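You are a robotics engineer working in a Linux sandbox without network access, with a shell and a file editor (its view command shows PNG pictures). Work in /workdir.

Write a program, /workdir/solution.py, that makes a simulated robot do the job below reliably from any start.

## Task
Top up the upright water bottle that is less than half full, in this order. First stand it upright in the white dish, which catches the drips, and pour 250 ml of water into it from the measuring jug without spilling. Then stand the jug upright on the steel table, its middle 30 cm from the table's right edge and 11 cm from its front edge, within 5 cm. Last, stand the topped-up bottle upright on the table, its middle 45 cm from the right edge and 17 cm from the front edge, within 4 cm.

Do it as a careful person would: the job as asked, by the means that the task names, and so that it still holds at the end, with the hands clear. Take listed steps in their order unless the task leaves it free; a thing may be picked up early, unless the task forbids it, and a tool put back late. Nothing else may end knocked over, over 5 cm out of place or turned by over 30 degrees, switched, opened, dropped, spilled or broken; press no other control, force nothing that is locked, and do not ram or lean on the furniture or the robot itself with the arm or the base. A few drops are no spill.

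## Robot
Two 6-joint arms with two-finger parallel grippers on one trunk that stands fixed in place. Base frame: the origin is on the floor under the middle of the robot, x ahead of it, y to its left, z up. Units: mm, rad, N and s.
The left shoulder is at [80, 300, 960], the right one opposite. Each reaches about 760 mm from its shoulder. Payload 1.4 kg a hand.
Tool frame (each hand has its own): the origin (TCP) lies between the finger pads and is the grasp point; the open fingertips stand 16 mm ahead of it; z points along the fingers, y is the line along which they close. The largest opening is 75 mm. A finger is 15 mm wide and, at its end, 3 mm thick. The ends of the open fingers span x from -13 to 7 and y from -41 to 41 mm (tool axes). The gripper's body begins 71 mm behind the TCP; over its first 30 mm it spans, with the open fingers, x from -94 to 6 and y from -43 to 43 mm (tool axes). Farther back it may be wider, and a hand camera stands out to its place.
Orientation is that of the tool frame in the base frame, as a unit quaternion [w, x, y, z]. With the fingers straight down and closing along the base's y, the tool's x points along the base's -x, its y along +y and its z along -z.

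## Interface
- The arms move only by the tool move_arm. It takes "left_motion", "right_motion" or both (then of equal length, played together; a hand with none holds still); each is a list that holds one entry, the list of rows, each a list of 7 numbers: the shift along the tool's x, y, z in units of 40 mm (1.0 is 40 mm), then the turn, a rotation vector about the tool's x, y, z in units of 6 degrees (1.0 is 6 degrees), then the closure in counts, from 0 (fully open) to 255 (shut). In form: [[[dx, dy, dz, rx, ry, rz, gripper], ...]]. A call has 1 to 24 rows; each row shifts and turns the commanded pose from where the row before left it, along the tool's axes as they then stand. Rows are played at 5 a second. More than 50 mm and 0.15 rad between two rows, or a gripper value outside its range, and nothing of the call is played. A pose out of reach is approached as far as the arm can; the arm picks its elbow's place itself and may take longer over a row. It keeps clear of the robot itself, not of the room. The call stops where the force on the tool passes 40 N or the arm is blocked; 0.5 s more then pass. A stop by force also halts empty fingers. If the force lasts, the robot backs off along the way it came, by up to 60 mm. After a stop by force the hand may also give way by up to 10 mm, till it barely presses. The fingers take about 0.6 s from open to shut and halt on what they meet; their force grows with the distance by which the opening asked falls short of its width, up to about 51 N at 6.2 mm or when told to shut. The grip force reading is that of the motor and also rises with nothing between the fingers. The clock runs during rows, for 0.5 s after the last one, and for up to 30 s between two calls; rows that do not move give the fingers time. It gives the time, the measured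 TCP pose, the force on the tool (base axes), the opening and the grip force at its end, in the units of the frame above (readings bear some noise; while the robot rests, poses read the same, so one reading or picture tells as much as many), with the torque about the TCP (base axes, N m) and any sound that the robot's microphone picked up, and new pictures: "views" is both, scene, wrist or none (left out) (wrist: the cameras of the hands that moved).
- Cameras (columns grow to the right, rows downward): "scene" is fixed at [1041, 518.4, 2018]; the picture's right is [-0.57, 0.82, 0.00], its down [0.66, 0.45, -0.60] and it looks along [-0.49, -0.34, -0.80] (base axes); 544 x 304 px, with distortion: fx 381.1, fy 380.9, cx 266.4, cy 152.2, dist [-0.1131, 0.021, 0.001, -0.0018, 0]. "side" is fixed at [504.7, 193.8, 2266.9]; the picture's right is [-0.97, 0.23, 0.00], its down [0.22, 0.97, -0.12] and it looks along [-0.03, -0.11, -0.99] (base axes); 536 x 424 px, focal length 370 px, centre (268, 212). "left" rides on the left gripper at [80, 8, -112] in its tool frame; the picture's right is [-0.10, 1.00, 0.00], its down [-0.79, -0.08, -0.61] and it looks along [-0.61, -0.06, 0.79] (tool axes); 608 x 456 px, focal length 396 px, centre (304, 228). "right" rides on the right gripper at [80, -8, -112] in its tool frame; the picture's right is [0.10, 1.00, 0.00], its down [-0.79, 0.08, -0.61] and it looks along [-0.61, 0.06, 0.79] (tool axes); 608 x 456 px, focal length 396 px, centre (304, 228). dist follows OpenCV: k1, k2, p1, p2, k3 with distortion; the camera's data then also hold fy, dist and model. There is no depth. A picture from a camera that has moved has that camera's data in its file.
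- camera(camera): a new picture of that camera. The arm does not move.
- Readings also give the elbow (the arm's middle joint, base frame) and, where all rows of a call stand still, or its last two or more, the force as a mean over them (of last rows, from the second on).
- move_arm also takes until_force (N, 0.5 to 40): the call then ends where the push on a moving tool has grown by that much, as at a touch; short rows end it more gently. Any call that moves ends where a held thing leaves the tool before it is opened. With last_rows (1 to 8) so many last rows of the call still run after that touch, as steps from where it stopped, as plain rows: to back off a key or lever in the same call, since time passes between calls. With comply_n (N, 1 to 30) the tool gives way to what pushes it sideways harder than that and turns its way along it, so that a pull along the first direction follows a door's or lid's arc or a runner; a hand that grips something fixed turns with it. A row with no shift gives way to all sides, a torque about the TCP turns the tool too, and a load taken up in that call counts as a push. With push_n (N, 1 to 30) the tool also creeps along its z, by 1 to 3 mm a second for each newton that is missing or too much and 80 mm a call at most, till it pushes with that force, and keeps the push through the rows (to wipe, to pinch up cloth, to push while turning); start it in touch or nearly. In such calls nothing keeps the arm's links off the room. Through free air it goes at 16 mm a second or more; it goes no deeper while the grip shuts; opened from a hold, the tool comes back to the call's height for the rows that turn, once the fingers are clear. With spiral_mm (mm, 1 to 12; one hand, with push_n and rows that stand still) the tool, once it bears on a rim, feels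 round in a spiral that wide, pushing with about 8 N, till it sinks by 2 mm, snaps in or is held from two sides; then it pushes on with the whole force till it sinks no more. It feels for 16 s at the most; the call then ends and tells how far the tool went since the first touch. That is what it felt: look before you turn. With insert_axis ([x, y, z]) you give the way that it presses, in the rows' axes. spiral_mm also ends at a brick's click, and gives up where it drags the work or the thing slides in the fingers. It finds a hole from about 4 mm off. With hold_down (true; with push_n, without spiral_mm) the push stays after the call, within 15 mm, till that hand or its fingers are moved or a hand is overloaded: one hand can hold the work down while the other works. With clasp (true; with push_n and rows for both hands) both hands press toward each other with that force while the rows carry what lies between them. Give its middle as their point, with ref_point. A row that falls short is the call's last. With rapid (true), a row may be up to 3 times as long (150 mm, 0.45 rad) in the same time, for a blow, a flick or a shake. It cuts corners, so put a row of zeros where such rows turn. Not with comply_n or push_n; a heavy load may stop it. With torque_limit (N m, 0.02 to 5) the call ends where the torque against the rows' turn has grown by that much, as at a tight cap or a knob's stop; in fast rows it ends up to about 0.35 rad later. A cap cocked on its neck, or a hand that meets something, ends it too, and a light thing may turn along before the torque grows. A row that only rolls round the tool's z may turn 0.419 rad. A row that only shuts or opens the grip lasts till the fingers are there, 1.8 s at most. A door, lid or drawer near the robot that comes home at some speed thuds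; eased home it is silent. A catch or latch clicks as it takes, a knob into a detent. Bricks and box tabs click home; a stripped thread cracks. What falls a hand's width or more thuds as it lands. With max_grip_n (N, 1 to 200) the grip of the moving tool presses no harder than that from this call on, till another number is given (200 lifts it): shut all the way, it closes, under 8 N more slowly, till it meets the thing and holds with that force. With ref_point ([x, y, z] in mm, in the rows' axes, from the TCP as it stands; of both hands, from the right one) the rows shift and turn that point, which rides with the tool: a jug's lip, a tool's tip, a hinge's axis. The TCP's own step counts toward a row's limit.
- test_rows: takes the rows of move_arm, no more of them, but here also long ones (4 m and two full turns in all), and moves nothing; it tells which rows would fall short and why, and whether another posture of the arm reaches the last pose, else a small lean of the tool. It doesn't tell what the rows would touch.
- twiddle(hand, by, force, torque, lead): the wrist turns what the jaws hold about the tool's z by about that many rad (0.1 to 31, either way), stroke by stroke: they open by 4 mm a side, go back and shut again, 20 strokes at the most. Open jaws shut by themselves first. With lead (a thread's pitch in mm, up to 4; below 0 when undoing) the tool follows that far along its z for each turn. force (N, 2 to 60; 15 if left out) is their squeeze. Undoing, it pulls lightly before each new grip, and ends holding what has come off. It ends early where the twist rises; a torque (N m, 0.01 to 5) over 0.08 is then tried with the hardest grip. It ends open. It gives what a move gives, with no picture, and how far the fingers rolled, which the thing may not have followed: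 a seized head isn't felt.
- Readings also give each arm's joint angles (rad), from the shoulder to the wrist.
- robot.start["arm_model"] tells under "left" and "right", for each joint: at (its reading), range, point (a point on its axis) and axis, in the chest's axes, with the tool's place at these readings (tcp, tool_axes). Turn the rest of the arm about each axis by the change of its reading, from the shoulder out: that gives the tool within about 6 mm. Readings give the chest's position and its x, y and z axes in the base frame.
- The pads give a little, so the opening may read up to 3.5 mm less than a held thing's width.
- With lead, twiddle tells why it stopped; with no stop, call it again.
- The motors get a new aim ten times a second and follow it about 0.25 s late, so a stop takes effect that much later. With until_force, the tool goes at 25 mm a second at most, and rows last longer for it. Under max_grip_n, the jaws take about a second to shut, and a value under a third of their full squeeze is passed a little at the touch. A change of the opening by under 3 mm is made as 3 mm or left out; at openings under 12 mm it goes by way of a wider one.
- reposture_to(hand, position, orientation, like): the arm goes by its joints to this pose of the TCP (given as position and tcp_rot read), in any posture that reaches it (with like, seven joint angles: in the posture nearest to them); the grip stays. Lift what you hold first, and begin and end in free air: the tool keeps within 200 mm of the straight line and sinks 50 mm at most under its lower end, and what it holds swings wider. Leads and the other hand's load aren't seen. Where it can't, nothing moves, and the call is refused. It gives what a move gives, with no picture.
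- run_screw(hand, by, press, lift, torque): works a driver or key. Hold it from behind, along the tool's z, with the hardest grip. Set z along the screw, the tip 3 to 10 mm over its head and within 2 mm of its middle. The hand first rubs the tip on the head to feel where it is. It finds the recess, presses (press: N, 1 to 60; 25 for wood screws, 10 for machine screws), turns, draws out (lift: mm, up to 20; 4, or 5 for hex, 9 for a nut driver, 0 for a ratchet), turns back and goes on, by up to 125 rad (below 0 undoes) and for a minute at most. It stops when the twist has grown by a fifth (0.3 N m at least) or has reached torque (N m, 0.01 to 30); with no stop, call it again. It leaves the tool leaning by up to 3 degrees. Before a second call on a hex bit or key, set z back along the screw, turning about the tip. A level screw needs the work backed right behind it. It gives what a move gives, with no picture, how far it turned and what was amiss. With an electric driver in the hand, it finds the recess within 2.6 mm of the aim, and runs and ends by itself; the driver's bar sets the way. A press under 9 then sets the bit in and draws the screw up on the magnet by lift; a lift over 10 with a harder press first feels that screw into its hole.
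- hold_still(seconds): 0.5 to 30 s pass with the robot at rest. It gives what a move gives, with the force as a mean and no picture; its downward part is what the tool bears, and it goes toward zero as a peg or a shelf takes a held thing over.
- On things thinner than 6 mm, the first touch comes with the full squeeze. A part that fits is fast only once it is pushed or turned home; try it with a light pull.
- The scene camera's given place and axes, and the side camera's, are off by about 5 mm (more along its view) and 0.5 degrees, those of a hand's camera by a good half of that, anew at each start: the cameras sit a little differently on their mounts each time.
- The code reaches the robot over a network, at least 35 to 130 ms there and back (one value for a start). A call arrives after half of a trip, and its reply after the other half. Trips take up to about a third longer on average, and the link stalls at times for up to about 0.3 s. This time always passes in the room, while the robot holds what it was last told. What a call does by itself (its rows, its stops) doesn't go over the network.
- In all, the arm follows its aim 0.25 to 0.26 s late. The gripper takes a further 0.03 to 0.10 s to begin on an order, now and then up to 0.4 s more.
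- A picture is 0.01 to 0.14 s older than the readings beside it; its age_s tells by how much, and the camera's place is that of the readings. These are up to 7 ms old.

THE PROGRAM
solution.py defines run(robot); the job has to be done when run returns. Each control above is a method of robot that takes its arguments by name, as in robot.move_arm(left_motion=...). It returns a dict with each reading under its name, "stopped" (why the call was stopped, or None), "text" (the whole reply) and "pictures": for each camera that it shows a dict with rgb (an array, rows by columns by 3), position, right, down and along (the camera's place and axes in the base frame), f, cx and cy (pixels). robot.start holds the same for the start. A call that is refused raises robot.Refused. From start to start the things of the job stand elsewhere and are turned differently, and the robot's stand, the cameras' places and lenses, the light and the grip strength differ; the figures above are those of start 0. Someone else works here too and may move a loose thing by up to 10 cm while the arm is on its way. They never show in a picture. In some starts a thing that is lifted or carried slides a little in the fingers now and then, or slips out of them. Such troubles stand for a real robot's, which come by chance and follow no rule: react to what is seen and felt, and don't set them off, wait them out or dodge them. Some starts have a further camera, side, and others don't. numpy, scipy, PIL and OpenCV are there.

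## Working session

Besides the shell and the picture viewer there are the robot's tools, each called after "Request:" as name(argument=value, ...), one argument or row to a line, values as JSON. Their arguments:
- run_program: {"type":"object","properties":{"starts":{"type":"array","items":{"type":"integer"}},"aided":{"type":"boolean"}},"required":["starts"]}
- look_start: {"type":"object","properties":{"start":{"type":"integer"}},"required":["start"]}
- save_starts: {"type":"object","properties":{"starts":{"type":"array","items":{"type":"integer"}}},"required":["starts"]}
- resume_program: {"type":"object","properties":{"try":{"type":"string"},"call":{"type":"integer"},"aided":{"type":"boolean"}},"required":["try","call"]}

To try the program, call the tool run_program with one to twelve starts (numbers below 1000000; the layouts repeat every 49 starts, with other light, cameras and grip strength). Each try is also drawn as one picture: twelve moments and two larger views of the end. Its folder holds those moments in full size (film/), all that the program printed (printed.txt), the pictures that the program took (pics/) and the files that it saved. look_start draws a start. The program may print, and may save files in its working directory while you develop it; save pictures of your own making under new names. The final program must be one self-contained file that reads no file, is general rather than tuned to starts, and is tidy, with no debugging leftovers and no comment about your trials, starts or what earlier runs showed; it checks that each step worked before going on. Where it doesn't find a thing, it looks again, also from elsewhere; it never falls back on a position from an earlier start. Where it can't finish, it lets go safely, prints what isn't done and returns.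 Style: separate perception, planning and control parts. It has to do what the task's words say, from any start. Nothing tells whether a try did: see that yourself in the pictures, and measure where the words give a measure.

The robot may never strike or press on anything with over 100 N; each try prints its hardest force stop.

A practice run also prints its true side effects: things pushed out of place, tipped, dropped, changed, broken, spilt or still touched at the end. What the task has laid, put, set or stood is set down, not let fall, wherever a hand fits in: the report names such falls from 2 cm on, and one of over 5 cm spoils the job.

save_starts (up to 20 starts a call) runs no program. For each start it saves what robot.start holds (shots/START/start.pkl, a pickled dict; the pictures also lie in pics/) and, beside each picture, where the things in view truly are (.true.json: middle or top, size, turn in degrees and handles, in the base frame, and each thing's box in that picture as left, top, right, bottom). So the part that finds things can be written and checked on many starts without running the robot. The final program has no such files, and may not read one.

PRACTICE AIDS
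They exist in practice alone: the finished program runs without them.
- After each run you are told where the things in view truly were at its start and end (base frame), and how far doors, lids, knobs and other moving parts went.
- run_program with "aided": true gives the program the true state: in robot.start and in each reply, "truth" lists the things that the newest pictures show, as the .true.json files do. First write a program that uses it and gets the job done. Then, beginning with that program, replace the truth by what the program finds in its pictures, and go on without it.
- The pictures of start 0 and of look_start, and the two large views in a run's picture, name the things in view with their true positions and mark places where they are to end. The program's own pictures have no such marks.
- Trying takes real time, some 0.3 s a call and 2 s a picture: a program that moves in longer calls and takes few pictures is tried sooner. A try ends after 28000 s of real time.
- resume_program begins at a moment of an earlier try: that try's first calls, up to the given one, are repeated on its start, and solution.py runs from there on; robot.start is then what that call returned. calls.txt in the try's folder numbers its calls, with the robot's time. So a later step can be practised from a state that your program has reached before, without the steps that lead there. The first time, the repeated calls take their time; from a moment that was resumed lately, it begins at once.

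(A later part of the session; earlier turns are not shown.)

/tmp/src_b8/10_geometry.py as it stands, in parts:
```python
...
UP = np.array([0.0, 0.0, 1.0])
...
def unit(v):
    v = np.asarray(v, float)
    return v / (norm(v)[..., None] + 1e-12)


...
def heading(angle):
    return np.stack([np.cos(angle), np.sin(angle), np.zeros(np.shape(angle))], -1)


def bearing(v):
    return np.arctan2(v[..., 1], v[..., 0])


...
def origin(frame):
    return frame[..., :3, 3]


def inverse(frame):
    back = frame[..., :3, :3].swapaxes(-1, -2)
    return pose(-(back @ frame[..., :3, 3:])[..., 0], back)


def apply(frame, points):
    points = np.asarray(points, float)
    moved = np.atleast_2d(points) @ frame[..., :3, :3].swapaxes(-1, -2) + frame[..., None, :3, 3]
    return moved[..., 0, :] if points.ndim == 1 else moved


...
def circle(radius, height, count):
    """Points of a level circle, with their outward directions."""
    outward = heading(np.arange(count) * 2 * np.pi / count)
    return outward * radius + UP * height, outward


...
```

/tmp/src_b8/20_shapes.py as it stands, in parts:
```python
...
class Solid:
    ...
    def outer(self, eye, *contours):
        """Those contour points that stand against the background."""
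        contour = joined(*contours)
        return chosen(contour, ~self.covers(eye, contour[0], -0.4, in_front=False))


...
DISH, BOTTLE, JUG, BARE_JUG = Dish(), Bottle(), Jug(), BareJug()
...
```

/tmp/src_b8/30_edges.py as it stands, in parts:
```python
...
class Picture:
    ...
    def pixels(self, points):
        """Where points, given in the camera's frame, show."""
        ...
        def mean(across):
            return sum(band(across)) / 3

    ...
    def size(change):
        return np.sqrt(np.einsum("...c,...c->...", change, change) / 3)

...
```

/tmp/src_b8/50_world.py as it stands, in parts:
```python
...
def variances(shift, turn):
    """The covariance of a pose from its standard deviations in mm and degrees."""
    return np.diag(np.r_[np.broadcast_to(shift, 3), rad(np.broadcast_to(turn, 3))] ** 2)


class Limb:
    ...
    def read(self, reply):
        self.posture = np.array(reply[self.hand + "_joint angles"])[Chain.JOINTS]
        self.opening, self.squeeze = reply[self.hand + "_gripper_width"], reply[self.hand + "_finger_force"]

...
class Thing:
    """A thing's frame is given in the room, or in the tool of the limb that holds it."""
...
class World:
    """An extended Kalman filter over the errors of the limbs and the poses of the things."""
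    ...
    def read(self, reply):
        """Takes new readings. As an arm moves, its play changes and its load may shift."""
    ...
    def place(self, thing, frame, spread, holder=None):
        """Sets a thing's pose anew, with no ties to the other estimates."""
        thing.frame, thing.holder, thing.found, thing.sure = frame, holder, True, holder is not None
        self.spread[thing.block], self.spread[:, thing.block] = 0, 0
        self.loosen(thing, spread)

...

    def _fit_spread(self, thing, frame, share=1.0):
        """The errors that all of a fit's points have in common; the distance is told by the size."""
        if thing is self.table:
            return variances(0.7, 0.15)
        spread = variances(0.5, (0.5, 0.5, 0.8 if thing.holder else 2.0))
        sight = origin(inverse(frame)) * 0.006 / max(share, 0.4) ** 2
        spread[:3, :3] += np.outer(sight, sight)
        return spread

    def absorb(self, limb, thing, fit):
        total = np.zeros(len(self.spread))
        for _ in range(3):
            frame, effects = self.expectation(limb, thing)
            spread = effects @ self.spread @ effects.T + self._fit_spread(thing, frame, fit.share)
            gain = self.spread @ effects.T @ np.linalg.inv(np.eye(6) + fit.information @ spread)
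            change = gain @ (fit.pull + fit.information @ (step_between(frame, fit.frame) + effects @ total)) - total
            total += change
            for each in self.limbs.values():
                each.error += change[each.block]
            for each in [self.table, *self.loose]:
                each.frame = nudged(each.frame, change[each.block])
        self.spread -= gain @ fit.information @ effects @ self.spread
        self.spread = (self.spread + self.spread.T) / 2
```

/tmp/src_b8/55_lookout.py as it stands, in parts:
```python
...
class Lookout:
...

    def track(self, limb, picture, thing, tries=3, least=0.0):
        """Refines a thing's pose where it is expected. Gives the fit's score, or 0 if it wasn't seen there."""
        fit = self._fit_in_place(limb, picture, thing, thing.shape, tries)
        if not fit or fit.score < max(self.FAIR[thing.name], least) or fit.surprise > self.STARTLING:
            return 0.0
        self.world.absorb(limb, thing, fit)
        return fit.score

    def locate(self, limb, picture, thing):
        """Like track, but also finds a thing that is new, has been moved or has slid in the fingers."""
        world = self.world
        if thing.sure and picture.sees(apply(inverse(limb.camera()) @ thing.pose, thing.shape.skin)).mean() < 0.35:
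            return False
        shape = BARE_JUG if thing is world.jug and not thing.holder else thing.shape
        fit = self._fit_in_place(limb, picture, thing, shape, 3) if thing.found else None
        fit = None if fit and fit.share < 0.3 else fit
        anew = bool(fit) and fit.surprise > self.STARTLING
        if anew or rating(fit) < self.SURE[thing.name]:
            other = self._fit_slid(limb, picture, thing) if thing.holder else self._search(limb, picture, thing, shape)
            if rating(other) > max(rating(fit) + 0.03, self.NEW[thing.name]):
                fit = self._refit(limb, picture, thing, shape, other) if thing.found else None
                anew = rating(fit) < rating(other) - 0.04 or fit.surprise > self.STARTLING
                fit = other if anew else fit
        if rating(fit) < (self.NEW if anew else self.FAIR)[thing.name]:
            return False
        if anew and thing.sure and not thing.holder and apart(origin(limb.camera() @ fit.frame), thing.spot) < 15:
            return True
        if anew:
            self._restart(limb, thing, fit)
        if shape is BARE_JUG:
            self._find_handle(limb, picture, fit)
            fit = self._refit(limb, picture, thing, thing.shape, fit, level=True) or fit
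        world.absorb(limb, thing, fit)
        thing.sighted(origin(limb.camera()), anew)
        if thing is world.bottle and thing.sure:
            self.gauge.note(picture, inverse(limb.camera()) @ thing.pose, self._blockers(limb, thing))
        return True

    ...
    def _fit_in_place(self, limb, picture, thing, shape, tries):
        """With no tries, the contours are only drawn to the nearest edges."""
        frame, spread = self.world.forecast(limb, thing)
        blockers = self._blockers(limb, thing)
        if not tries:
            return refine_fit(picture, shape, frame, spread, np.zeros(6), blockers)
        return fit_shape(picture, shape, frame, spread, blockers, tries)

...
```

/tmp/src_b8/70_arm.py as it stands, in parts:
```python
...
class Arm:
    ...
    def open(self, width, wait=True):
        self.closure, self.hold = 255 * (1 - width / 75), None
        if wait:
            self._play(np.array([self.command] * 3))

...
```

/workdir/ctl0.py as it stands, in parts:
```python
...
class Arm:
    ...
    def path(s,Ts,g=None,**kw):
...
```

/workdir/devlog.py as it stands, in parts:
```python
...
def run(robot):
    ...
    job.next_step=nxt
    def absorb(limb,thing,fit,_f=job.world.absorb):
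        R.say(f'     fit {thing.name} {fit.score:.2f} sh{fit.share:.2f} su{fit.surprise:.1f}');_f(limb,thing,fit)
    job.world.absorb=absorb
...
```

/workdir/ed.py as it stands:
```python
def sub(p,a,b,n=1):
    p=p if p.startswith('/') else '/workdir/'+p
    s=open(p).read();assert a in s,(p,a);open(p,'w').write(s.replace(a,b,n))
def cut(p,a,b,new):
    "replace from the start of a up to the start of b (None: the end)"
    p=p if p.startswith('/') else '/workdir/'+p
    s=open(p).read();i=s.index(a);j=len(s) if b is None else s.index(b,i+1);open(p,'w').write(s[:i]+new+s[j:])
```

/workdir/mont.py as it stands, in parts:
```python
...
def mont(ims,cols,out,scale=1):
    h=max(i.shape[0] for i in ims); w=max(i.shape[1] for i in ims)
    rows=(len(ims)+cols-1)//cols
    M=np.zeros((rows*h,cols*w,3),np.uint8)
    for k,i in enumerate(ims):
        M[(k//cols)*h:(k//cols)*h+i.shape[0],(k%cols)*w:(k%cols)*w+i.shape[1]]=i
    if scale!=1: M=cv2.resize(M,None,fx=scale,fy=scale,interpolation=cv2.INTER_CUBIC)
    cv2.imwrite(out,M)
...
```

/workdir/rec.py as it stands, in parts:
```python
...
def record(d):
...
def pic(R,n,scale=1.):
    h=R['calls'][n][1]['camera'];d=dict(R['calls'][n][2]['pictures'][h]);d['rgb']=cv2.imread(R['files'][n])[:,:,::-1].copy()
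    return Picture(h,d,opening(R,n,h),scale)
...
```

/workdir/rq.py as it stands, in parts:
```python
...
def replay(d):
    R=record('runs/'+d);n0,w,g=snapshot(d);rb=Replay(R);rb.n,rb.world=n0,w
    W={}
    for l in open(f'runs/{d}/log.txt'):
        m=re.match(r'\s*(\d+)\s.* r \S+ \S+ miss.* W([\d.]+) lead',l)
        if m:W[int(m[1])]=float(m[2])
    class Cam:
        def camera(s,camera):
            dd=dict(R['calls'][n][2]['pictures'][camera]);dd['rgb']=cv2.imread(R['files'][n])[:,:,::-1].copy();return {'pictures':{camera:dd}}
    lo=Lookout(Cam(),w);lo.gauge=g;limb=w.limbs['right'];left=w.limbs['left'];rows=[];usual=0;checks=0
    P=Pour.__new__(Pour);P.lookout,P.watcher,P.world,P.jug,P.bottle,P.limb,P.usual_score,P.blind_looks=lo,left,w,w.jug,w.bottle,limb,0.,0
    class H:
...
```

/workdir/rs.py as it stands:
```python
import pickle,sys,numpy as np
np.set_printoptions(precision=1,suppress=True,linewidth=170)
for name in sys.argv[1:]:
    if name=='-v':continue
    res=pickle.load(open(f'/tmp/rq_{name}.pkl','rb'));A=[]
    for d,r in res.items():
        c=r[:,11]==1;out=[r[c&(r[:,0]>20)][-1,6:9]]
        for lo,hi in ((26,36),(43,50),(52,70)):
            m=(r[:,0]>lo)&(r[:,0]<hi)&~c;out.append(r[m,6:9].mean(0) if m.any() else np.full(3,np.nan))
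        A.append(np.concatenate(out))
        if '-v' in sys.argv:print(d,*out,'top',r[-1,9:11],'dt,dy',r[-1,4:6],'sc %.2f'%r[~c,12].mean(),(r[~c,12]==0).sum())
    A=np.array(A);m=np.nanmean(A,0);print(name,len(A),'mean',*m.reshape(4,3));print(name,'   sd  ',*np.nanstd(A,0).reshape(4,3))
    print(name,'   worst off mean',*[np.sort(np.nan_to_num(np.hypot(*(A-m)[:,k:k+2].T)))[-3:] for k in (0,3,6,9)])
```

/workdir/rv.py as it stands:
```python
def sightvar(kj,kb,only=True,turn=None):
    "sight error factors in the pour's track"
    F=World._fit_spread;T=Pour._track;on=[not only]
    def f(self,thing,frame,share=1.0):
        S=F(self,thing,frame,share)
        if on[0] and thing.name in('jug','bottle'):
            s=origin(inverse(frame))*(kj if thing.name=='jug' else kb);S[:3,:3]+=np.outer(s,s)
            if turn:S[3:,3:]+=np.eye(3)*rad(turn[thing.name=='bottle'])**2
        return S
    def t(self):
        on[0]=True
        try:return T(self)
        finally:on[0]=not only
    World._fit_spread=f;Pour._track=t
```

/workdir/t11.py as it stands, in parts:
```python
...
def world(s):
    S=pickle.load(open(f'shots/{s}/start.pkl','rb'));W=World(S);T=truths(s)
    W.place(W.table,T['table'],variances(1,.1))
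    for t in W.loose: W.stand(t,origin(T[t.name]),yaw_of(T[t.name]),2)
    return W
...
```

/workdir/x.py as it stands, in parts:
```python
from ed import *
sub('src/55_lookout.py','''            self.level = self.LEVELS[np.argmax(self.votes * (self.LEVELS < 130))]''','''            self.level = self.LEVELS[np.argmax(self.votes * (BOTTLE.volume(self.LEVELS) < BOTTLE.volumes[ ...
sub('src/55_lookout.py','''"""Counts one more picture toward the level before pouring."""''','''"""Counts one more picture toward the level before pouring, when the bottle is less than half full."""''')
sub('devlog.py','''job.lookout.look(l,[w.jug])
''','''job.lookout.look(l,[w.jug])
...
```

```bash
cd /workdir && cat t86.py; grep -n "POUR" runs/025_start230/log.txt | cut -c1-150
```

```text
from rec import *
# mouth close-ups during the pour: t86.py RUN calls
R=record('runs/'+sys.argv[1]);ims=[]
for n in map(int,sys.argv[2:]):
    P=pic(R,n);E=R['est'][n];C=inverse(E['cam']);B=C@E['poses']['bottle'];J=C@E['poses']['jug']
    x,y=np.clip(P.pixels(apply(B,BOTTLE.MOUTH))-(45,45),0,(608-90,456-90)).astype(int)
    uvs=[P.pixels(apply(B,circle(12.6,232.5,12)[0])),P.pixels(apply(J,JUG.front_rim[0][::2]))]
    ims.append(draw(P,uvs,5,(x,y,90,90),str(n),5))
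mont(ims,4,'v/a.png',1)
91: 55   99.7   451s POUR
128: 81  124.4   641s    POUR tilt 28.0/28.0 dry 0 water 950 poured 0 flow 25.9 lip [ 0.6 -3.1 25.3]
133: 83  125.7   652s    POUR tilt 28.0/27.9 dry 0 water 938 poured 25 flow 15.7 lip [-1.  -1.2 20.9]
138: 85  126.8   662s    POUR tilt 29.3/29.1 dry 0 water 836 poured 0 flow 0.0 lip [-4.  -1.1 17.8]
143: 87  127.8   672s    POUR tilt 29.3/29.4 dry 0 water 836 poured 0 flow 0.0 lip [-2.2  0.1 24.2]
148: 89  128.8   683s    POUR tilt 30.6/30.3 dry 0 water 818 poured 0 flow 0.0 lip [ 0.3 -0.3 25.7]
153: 91  129.8   694s    POUR tilt 31.9/31.9 dry 0 water 798 poured 0 flow 0.0 lip [-0.  -0.6 23.2]
158: 93  130.8   703s    POUR tilt 33.1/32.9 dry 0 water 780 poured 0 flow 0.0 lip [ 0.1  0.2 24.3]
163: 95  131.9   712s    POUR tilt 34.3/34.1 dry 0 water 760 poured 0 flow 0.0 lip [ 1.2  1.1 22.7]
168: 97  132.9   728s    POUR tilt 35.5/35.3 dry 0 water 742 poured 0 flow 0.0 lip [ 0.3  0.5 20.6]
173: 99  134.0   746s    POUR tilt 36.6/36.8 dry 0 water 722 poured 0 flow 0.0 lip [ 1.   0.5 18.5]
178:101  135.0   763s    POUR tilt 37.8/37.6 dry 0 water 748 poured 16 flow 7.6 lip [ 1.1  1.5 16.6]
183:103  136.1   781s    POUR tilt 38.9/39.2 dry 0 water 742 poured 24 flow 8.9 lip [ 0.3  1.1 15.5]
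188:105  137.1   801s    POUR tilt 39.9/40.0 dry 0 water 666 poured 0 flow 0.0 lip [-1.4  1.6 13.5]
193:107  138.1   821s    POUR tilt 41.0/40.7 dry 0 water 646 poured 0 flow 0.0 lip [ 1.8 -0.2 21.6]
198:109  139.1   842s    POUR tilt 42.0/42.0 dry 0 water 628 poured 0 flow 0.0 lip [ 0.6 -0.7 23.6]
203:111  140.1   861s    POUR tilt 43.0/42.9 dry 0 water 608 poured 0 flow 0.0 lip [ 0.8  0.3 21.8]
208:113  141.2   877s    POUR tilt 44.0/43.9 dry 0 water 590 poured 0 flow 0.0 lip [ 1.4  0.5 20. ]
213:115  142.3   896s    POUR tilt 44.9/45.0 dry 0 water 570 poured 0 flow 0.0 lip [ 0.5  0.9 17.7]
218:117  143.3   916s    POUR tilt 45.9/45.9 dry 0 water 570 poured 4 flow 3.6 lip [-1.1  1.7 16.6]
223:119  144.4   946s    POUR tilt 46.8/47.0 dry 0 water 562 poured 9 flow 5.3 lip [ 1.6  2.4 13.9]
228:121  145.4   980s    POUR tilt 47.7/47.8 dry 0 water 556 poured 15 flow 7.3 lip [-0.3  1.6 12.3]
233:123  146.5  1014s    POUR tilt 48.5/48.4 dry 0 water 544 poured 19 flow 8.0 lip [ 0.5  0.7 12.8]
238:125  147.6  1052s    POUR tilt 49.3/49.4 dry 0 water 542 poured 31 flow 9.6 lip [ 0.2 -0.6 12.8]
243:127  148.6  1086s    POUR tilt 50.2/50.2 dry 0 water 544 poured 45 flow 11.4 lip [-1.1 -0.9 12.9]
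248:129  149.6  1122s    POUR tilt 51.0/51.0 dry 0 water 544 poured 60 flow 12.6 lip [-2.6 -1.  12.2]
253:131  150.6  1157s    POUR tilt 51.8/51.6 dry 0 water 546 poured 77 flow 13.6 lip [-3.7 -0.4 10.7]
258:133  151.7  1199s    POUR tilt 52.6/52.5 dry 0 water 546 poured 95 flow 13.9 lip [-4.1  0.4  8.6]
263:135  152.7  1240s    POUR tilt 53.4/53.3 dry 0 water 546 poured 112 flow 14.6 lip [-4.4  0.8  7.6]
268:137  153.7  1285s    POUR tilt 54.2/54.2 dry 0 water 546 poured 129 flow 15.0 lip [-4.8 -0.3  8.6]
273:139  154.8  1322s    POUR tilt 55.0/55.3 dry 0 water 548 poured 150 flow 15.0 lip [-4.2  0.3  7.7]
278:141  155.8  1366s    POUR tilt 55.9/56.2 dry 0 water 550 poured 170 flow 15.4 lip [-5.   0.3  7.7]
283:143  156.8  1416s    POUR tilt 56.7/56.6 dry 0 water 554 poured 192 flow 15.7 lip [-4.   0.4  9.1]
288:145  157.7  1469s    POUR tilt 57.6/57.6 dry 0 water 554 poured 209 flow 16.3 lip [-4.4  0.7 10.5]
293:147  158.8  1524s    POUR tilt 57.9/57.7 dry 0 water 552 poured 224 flow 13.4 lip [-4.7 -0.1 11.4]
298:149  159.8  1579s    POUR tilt 58.0/57.9 dry 0 water 552 poured 236 flow 10.5 lip [-4.1  0.2 11.4]
303:151  160.9  1632s    POUR tilt 58.0/58.1 dry 0 water 554 poured 248 flow 7.8 lip [-2.3 -0.4 11. ]
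311:155  163.5  1725s    POUR tilt 51.0/51.2 dry 0 water 554 poured 248 flow 0.0 lip [-1.2 -2.7 13.2]
316:157  164.5  1752s    POUR tilt 51.0/51.3 dry 0 water 556 poured 250 flow 0.0 lip [-2.5 -2.7 11.7]
```

```bash
cd /workdir && cat > t88.py <<'EOF'
from rec import *
import re
# rectified mouth close-ups at several flows (right = forward of the spout, as seen)
ims=[]
for d in sys.argv[1:]:
    R=record('runs/'+d);rows=[]
    for l in open(f'runs/{d}/log.txt'):
        m=re.match(r'\s*(\d+)\s+([\d.]+).*POUR tilt ([\d.]+)/.*poured (\d+) flow ([\d.]+)',l)
        if m and int(m[1]) in R['files']:rows.append([float(x) for x in m.groups()])
    rows=np.array(rows);k0=np.nonzero(rows[:,3]<1)[0];k0=k0[k0<np.argmax(rows[:,3]>100)].max();k1=np.argmax(rows[:,2])
    for k in [k0+1,k0+3,k0+5,k0+7,(k0+7+k1)//2,k1]:
        n=int(rows[k,0]);P=pic(R,n);E=R['est'][n];C=inverse(E['cam']);M=apply(E['poses']['bottle'],BOTTLE.MOUTH);J=E['poses']['jug']
        s=unit((M-origin(E['cam']))*(1,1,0));r=np.cross(s,UP);sg=np.sign(r@heading(bearing(J[:3,2])));r=r*sg
        S=7.5;u,v=np.meshgrid(np.arange(300)/S-20,28-np.arange(330)/S)
        px=P.pixels(apply(C,M+u[...,None]*r+v[...,None]*UP)).astype(np.float32)
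        im=cv2.remap(P.rgb[:,:,::-1].copy(),px,None,cv2.INTER_CUBIC);im=np.uint8(np.clip((im.astype(float)-im.mean())*1.7+120,0,255))
        def at(p):
            e=origin(E['cam']);t=((M-e)@s)/((p-e)@s);q=e+(p-e)*t-M;return (int((q@r+20)*S),int((28-q[2])*S))
        for p in M+circle(12.6,0,16)[0]:cv2.circle(im,at(p),1,(0,0,255),-1)
        cv2.circle(im,at(M),2,(0,0,255),-1);L=apply(J,JUG.LIP);cv2.circle(im,at(L),2,(0,255,0),-1);cv2.circle(im,at(np.r_[L[:2],M[2]]),2,(0,255,0),-1)
        cv2.putText(im,f'{d[-3:]} {n} t{rows[k,2]:.0f} f{rows[k,4]:.0f}',(4,14),0,.45,(0,255,255),1,cv2.LINE_AA);ims.append(im)
mont(ims,6,'v/a.png',1)
EOF
export OMP_NUM_THREADS=1 OPENBLAS_NUM_THREADS=1; python3 t88.py 025_start255 025_start230 025_start233 025_start274
```

```text
(no output)
```

View /workdir/v/a.png

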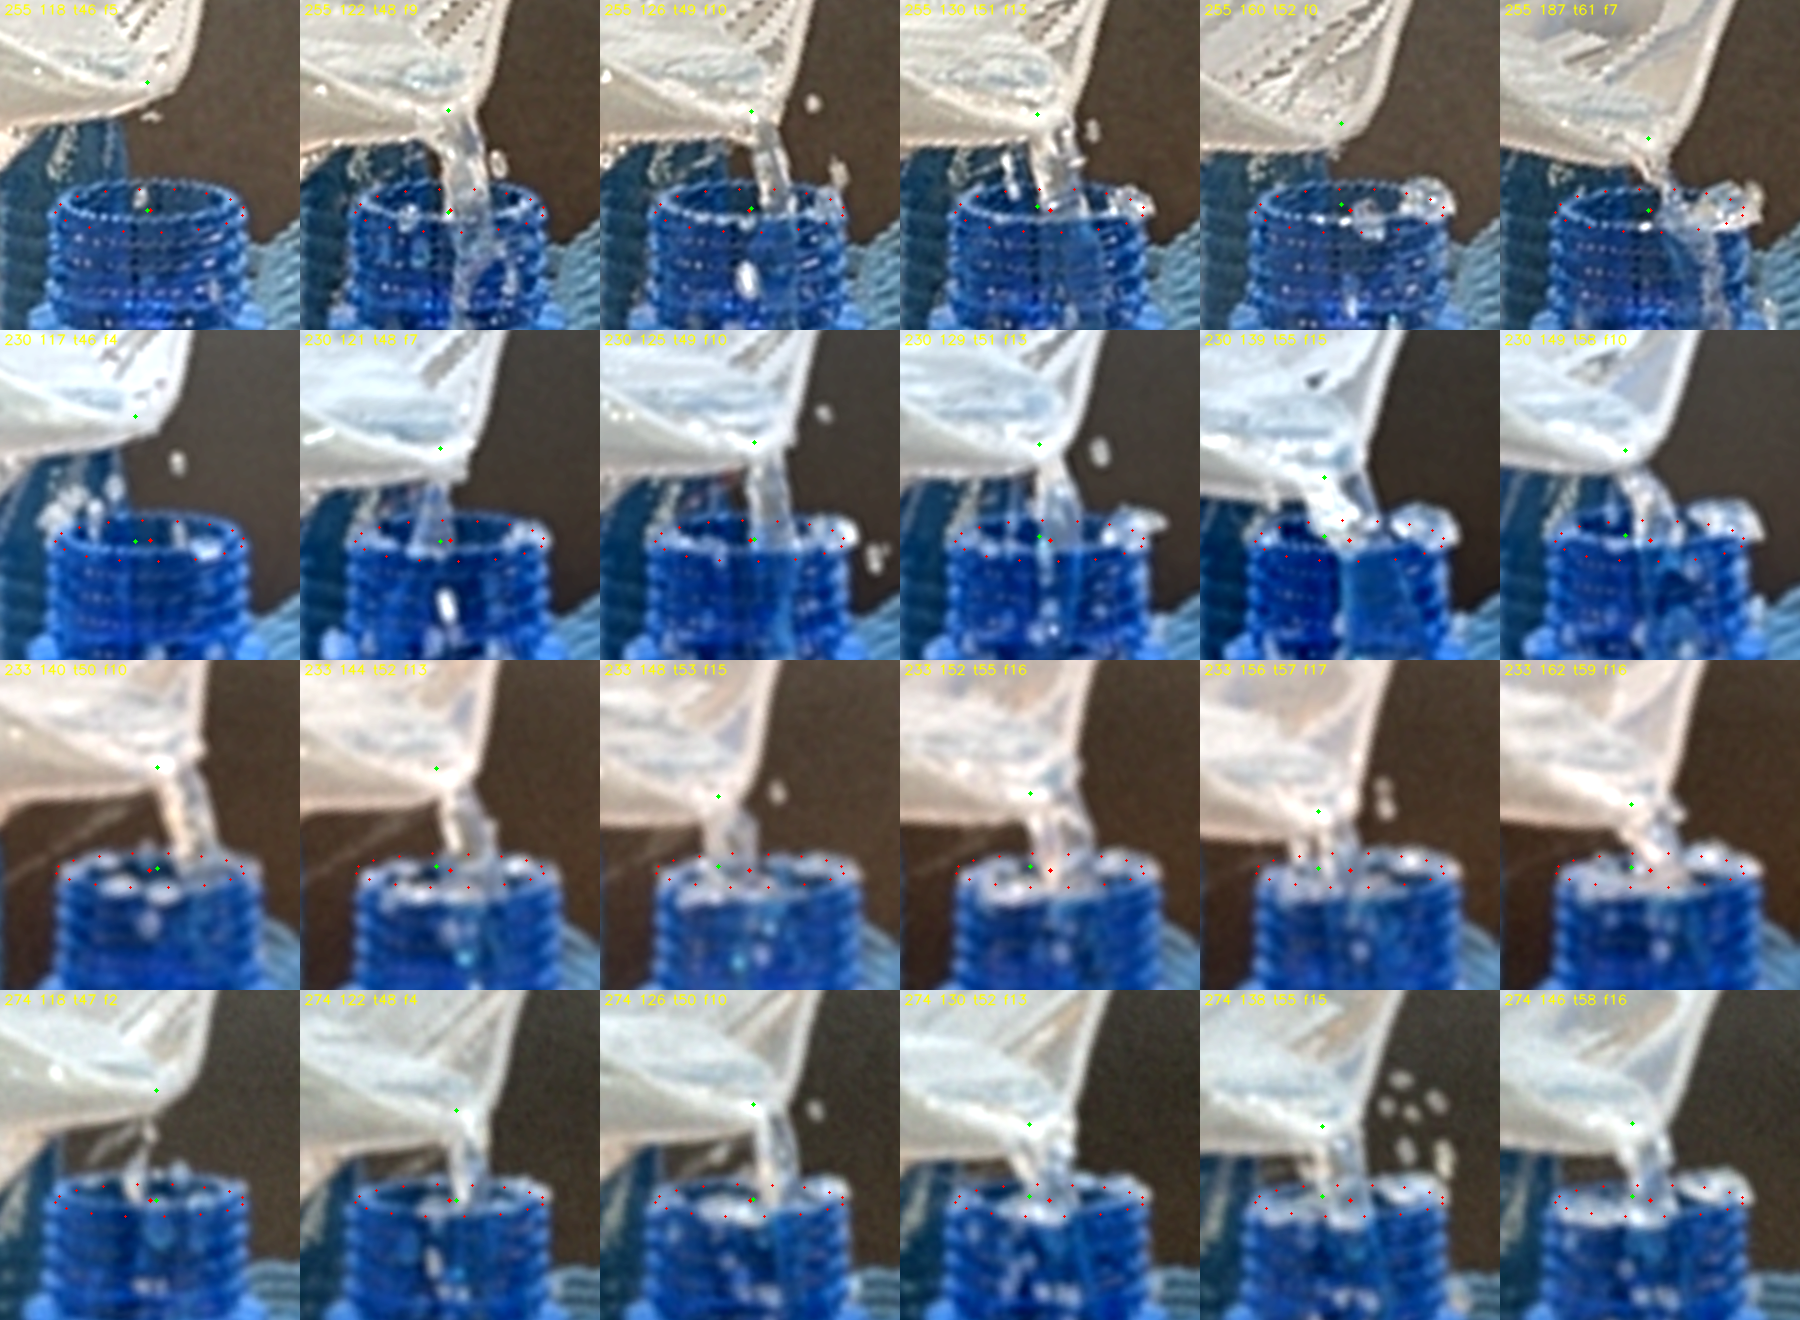

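```bash
cd /workdir && cat >> rv.py <<'EOF'
def slidevar(k):
    S=Thing.slide
    Thing.slide=lambda self,size:S(self,k if size==0.7 else size)
EOF
export OMP_NUM_THREADS=1 OPENBLAS_NUM_THREADS=1
V="exec(open('rv.py').read());"
(timeout 280 python3 rq.py D "$V sightvar(.025,.025)"; timeout 280 python3 rq.py E "$V sightvar(.15,.15)";timeout 280 python3 rq.py H "$V sightvar(.04,.04,turn=(1.5,1.5))") & 
timeout 280 python3 rq.py F "$V sightvar(.05,.05);slidevar(.3)"; timeout 280 python3 rq.py G "$V sightvar(.05,.05,turn=(0,1.5))";timeout 280 python3 rq.py I "$V sightvar(.03,.03,only=False)"; wait; python3 rs.py A D E F G H I
```

```text
A 25 mean [ 0.3 -0.6 -0.1] [ 1.4 -0.2  0.4] [ 1.3 -0.2  0.5] [ 1.2 -0.7  0.6]
A    sd   [0.7 1.  1.1] [1.  1.3 1.1] [1.2 1.1 1. ] [1.1 1.4 1. ]
A    worst off mean [1.8 2.2 2.6] [2.4 3.1 4.2] [2.7 2.9 3.2] [3.  3.5 4.4]
D 25 mean [ 0.4 -0.5 -0.1] [ 1.2 -0.3  0.3] [ 0.4 -0.8  0.1] [-0.  -1.5  0.1]
D    sd   [0.7 1.  1.1] [0.9 1.2 1. ] [1.2 1.3 0.7] [1.4 1.6 0.6]
D    worst off mean [1.8 2.3 2.6] [2.4 2.7 3.4] [3.2 3.4 3.5] [2.7 5.3 5.5]
E 25 mean [ 0.4 -0.6 -0.1] [ 1.6 -0.1  0.5] [2.  0.2 0.7] [2.5 0.2 0.9]
E    sd   [0.7 1.  1.1] [1.1 1.3 1.2] [1.4 1.2 1.2] [1.4 1.4 1.2]
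E    worst off mean [1.8 2.3 2.6] [2.4 3.3 4.6] [3.1 3.5 4.9] [3.9 4.  5.2]
F 25 mean [ 0.3 -0.6 -0. ] [ 1.6 -0.1  0.5] [ 1.4 -0.1  0.5] [ 1.5 -0.5  0.6]
F    sd   [0.7 1.  1. ] [1.1 1.3 1. ] [1.2 1.2 1. ] [1.2 1.4 0.9]
F    worst off mean [1.8 2.2 2.5] [2.4 3.2 4.5] [2.9 3.1 3.8] [3.4 3.4 3.8]
G 25 mean [ 0.3 -0.6 -0.1] [ 1.6 -0.2  0.3] [ 1.5 -0.3  0.3] [ 1.4 -0.8  0.4]
G    sd   [0.7 1.  1.1] [1.1 1.2 0.9] [1.1 1.  0.9] [1.1 1.2 0.8]
G    worst off mean [2.  2.4 2.6] [2.5 2.6 4.5] [2.5 2.9 3.5] [2.9 3.1 4.1]
H 25 mean [ 0.4 -0.6 -0.1] [ 1.5 -0.3  0.3] [ 1.1 -0.4 -0.1] [ 0.9 -0.9  0.2]
H    sd   [0.7 1.  1.1] [1.1 1.2 0.9] [1.  1.2 0.8] [1.1 1.4 0.7]
H    worst off mean [1.7 2.4 2.6] [2.5 2.7 4.4] [2.8 3.  3.8] [3.1 3.5 4. ]
I 25 mean [ 1.3 -0.4  0.6] [ 1.8 -0.   0.8] [ 0.8 -0.5  0.5] [ 0.4 -1.2  0.5]
I    sd   [0.8 1.  1.2] [1.1 1.2 1.2] [1.1 1.2 0.9] [1.2 1.5 0.8]
I    worst off mean [2.1 2.2 2.7] [2.3 3.4 3.8] [2.9 3.  3.1] [2.5 4.8 5. ]
```

```bash
cd /workdir && grep -n "track(\|tries=0\|_fit_spread\|\.absorb(" src/*.py mock2.py devlog.py && python3 - <<'EOF'
import sys;sys.path.insert(0,'/workdir')
from ed import *
cut('src/50_world.py',"    def _fit_spread(self","        total = np.zeros(len(self.spread))",'''    def _fit_spread(self, thing, frame, share=1.0, again=False):
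        """The errors that all of a fit's points have in common; the distance is told by the size.
        A picture taken again from the same place repeats them, and so adds little to distance and lean."""
        if thing is self.table:
            return variances(0.7, 0.15)
        lean = 1.6 if again and not thing.holder else 0.5
        spread = variances(0.5, (lean, lean, 0.8 if thing.holder else 2.0))
        sight = origin(inverse(frame)) * (0.05 if again else 0.006 / max(share, 0.4) ** 2)
        spread[:3, :3] += np.outer(sight, sight)
        return spread

    def absorb(self, limb, thing, fit, again=False):
''')
sub('src/50_world.py',"self._fit_spread(thing, frame, fit.share)","self._fit_spread(thing, frame, fit.share, again)")
cut('src/55_lookout.py',"    def track(self","    def locate(self",'''    def track(self, limb, picture, thing, again=False, least=0.0):
        """Refines a thing's pose where it is expected. Gives the fit's score, or 0 if it wasn't seen there.
        again tells that the thing was just seen from this very place."""
        fit = self._fit_in_place(limb, picture, thing, thing.shape, 0 if again else 3)
        if not fit or fit.score < max(self.FAIR[thing.name], least) or fit.surprise > self.STARTLING:
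            return 0.0
        self.world.absorb(limb, thing, fit, again)
        return fit.score

''')
s=open('src/85_pour.py').read().replace("tries=0","again=True");open('src/85_pour.py','w').write(s)
sub('devlog.py',"def absorb(limb,thing,fit,_f=job.world.absorb):","def absorb(limb,thing,fit,again=False,_f=job.world.absorb):")
sub('devlog.py',"_f(limb,thing,fit)","_f(limb,thing,fit,again)")
EOF
sed -n 196,216p src/50_world.py
cat >> rv.py <<'EOF'
def nobottle():
    A=World.absorb
    World.absorb=lambda s,l,t,f,again=False:None if again and t.name=='bottle' else A(s,l,t,f,again)
EOF
export OMP_NUM_THREADS=1 OPENBLAS_NUM_THREADS=1
V="exec(open('rv.py').read());"
timeout 280 python3 rq.py J "$V nobottle()" & timeout 280 python3 rq.py K pass; wait; python3 rs.py G J; python3 rs.py K -v
```

```text
src/50_world.py:200:        return frame, effects @ self.spread @ effects.T + self._fit_spread(thing, frame)
src/50_world.py:202:    def _fit_spread(self, thing, frame, share=1.0):
src/50_world.py:215:            spread = effects @ self.spread @ effects.T + self._fit_spread(thing, frame, fit.share)
src/55_lookout.py:118:        world.absorb(limb, table, fit)
src/55_lookout.py:127:        self.track(limb, picture, self.world.table)
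src/55_lookout.py:132:        return self.track(limb, self.picture(limb, 0.5), thing)
src/55_lookout.py:134:    def track(self, limb, picture, thing, tries=3, least=0.0):
src/55_lookout.py:139:        self.world.absorb(limb, thing, fit)
src/55_lookout.py:166:        world.absorb(limb, thing, fit)
src/85_pour.py:60:        self.gauge.start(*self._track())
src/85_pour.py:108:        self.transfer.follow(*self._track(), self.tilt, self.world.clock)
src/85_pour.py:111:    def _track(self):
src/85_pour.py:117:        if not lookout.track(watcher, picture, self.bottle, tries=0):
src/85_pour.py:120:        score = lookout.track(watcher, picture, self.jug, tries=0, least=0.8 * self.usual_score)

    def forecast(self, limb, thing):
        """The thing's pose in the limb's camera, with its covariance."""
        frame, effects = self.expectation(limb, thing)
        return frame, effects @ self.spread @ effects.T + self._fit_spread(thing, frame)

    def _fit_spread(self, thing, frame, share=1.0, again=False):
        """The errors that all of a fit's points have in common; the distance is told by the size.
        A picture taken again from the same place repeats them, and so adds little to distance and lean."""
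        if thing is self.table:
            return variances(0.7, 0.15)
        lean = 1.6 if again and not thing.holder else 0.5
        spread = variances(0.5, (lean, lean, 0.8 if thing.holder else 2.0))
        sight = origin(inverse(frame)) * (0.05 if again else 0.006 / max(share, 0.4) ** 2)
        spread[:3, :3] += np.outer(sight, sight)
        return spread

    def absorb(self, limb, thing, fit, again=False):
        total = np.zeros(len(self.spread))
        for _ in range(3):
            frame, effects = self.expectation(limb, thing)
G 25 mean [ 0.3 -0.6 -0.1] [ 1.6 -0.2  0.3] [ 1.5 -0.3  0.3] [ 1.4 -0.8  0.4]
G    sd   [0.7 1.  1.1] [1.1 1.2 0.9] [1.1 1.  0.9] [1.1 1.2 0.8]
G    worst off mean [2.  2.4 2.6] [2.5 2.6 4.5] [2.5 2.9 3.5] [2.9 3.1 4.1]
J 25 mean [ 0.3 -0.6 -0. ] [ 1.5 -0.2  0.2] [ 1.5 -0.2  0.2] [ 1.7 -0.6  0.3]
J    sd   [0.7 1.  1.1] [1.3 1.4 0.8] [1.6 1.1 0.7] [1.6 1.1 0.7]
J    worst off mean [1.9 2.4 2.6] [2.9 3.2 5. ] [2.6 3.5 4.9] [3.2 3.5 4.8]
021_start49 [ 0.3 -1.  -0.7] [4.  0.8 0.9] [ 2.3 -0.9  0.8] [ 2.6 -0.4  1. ] top [ 0.2 -0.1] dt,dy [-0.6 -1.1] sc 0.40 0
021_start53 [ 0.4  0.1 -1.7] [ 2.1 -0.6  0.3] [ 2.3 -0.5 -0.3] [ 2.5  0.3 -0. ] top [ 0.7 -0.1] dt,dy [ 0.5 -1.3] sc 0.37 0
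021_start56 [ 0.6  1.  -0.3] [4.9 3.1 1.1] [4.8 1.6 1. ] [4.3 1.  0.5] top [0.2 0.4] dt,dy [-0.1 -1. ] sc 0.43 0
021_start57 [-0.1 -0.8 -0.1] [ 2.4 -0.2  0.6] [ 2.8 -0.5  0.6] [ 2.5 -0.1  0.8] top [0.1 0.1] dt,dy [-0.2 -1. ] sc 0.40 0
021_start59 [ 0.5  0.3 -1. ] [ 2.4  1.3 -0.8] [ 2.5 -0.2  0.2] [ 2.3 -1.6 -0.3] top [-0.6 -0.3] dt,dy [ 0.1 -1.7] sc 0.39 0
022_start113 [ 0.8 -1.2  0.3] [ 1.7 -0.4 -0.8] [ 1.6  0.3 -1.1] [ 0.8  0.1 -0.7] top [0.6 0.3] dt,dy [-0.4  0.3] sc 0.42 0
022_start118 [-1.1 -1.6 -0.2] [ 1.9 -0.2  0.3] [ 2.7 -0.7  0.3] [ 2.1 -0.5  0.5] top [ 0.8 -0.1] dt,dy [-0.1 -0.2] sc 0.39 0
022_start120 [-0.7 -0.2  1.7] [4.4 2.4 1.6] [3.9 2.4 1.4] [3.5 1.3 1.8] top [ 0.4 -0. ] dt,dy [ 0.2 -1.1] sc 0.38 0
023_start176 [ 0.2 -1.5  0.1] [ 0.7 -0.9  0.7] [ 0.7 -0.9  0.4] [ 0.7 -1.4  0.8] top [ 0.6 -0. ] dt,dy [-0.2 -0.5] sc 0.42 0
023_start177 [ 0.5  0.3 -0.8] [ 1.4 -1.3 -1.9] [ 0.7 -0.8 -1.6] [ 0.4 -0.4 -0.8] top [ 0.2 -0.2] dt,dy [-0.6 -0. ] sc 0.42 0
023_start178 [ 2.  -1.2 -0.5] [ 2.7 -1.4  0.8] [ 1.9 -1.3  0.2] [ 1.8 -0.6  0.5] top [0.  0.2] dt,dy [-0.7  0.4] sc 0.32 1
023_start180 [ 0.3 -1.2 -0.1] [0.6 0.1 0.7] [0.8 1.1 0.6] [1.  0.2 1. ] top [ 0.2 -0.2] dt,dy [-0.2 -0.6] sc 0.41 0
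023_start181 [-0.1  0.4  0.5] [ 1.5 -0.1  0.9] [ 1.3 -0.1  1.3] [ 1.1 -1.9  0.7] top [-0.1  0.1] dt,dy [-0.1 -1.3] sc 0.39 0
023_start184 [0.  2.  2.2] [1.5 2.5 1.3] [1.6 1.3 0.9] [ 1.5 -0.1  0.6] top [-0.1 -0.2] dt,dy [ 0.5 -0.9] sc 0.39 0
024_start210 [ 1.4 -1.7  0.2] [ 1.2 -1.3 -0.4] [ 1.7  0.2 -0. ] [2.1 0.1 0.1] top [ 0.1 -0.3] dt,dy [-0.1 -1.2] sc 0.35 0
024_start225 [0.7 0.2 0.8] [ 0.4 -1.4  0. ] [-0.3 -1.3 -0.2] [-0.6 -2.5  0.9] top [0.2 0.3] dt,dy [-0.3 -0.4] sc 0.39 0
024_start231 [-0.2 -0.8  1.2] [ 0.2 -2.4 -0.1] [ 0.3 -1.  -0.1] [ 1.1 -0.6  0.4] top [0. 0.] dt,dy [-0.6 -0.4] sc 0.36 0
025_start217 [-0.6 -2.8 -1.9] [ 0.2 -1.4  0.6] [-0.5 -2.2  0.1] [ 0.2 -2.4  0.5] top [0.2 0.6] dt,dy [-0.8 -0.5] sc 0.38 0
025_start230 [ 0.9 -0.7 -0.4] [ 1.4 -1.4  0.9] [ 1.4 -1.1  0.7] [ 1.3 -1.9  1.2] top [0.5 0.2] dt,dy [-0.6 -0.8] sc 0.35 0
025_start232 [ 0.6 -1.1 -1.6] [ 1.3 -0.6 -1.1] [ 0.8 -1.2 -0.2] [ 1.3 -1.5 -0.4] top [-0.1 -0. ] dt,dy [-0.3 -0.5] sc 0.38 0
025_start233 [ 0.4  0.5 -1.2] [ 2.3  1.  -1.3] [ 2.5  1.7 -0.5] [ 2.2  0.3 -1.1] top [-0.3 -0.2] dt,dy [ 0.1 -1.3] sc 0.31 0
025_start250 [-0.2 -1.1 -0.3] [ 1.2 -0.4  0.4] [1.4 0.2 0.8] [ 1.2 -0.1  0.3] top [ 0.2 -0.1] dt,dy [-0.9 -0.7] sc 0.31 0
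025_start251 [1.4 0.6 0.7] [ 0.6 -1.5  0.6] [ 1.  -0.4  1.1] [1.5 0.7 0.7] top [ 0.1 -0.1] dt,dy [-0.9 -1.3] sc 0.31 0
025_start255 [ 0.2 -1.3 -0.5] [ 0.8 -0.3  1.2] [-0.1 -2.   0.8] [-0.9 -4.   0.7] top [0.3 0.2] dt,dy [-0.6 -1.1] sc 0.38 0
025_start274 [ 1.2 -0.8  1.7] [ 0.7 -0.   0.7] [0.8 1.1 0.9] [1.4 0.1 0.7] top [ 0.4 -0.1] dt,dy [-0.7 -0.4] sc 0.34 1
K 25 mean [ 0.4 -0.5 -0.1] [ 1.7 -0.2  0.3] [ 1.6 -0.2  0.3] [ 1.5 -0.6  0.4]
K    sd   [0.7 1.  1. ] [1.2 1.3 0.9] [1.2 1.2 0.7] [1.1 1.2 0.7]
K    worst off mean [1.8 2.5 2.6] [2.7 3.7 4.6] [2.9 3.5 3.7] [2.9 3.2 4.1]
```

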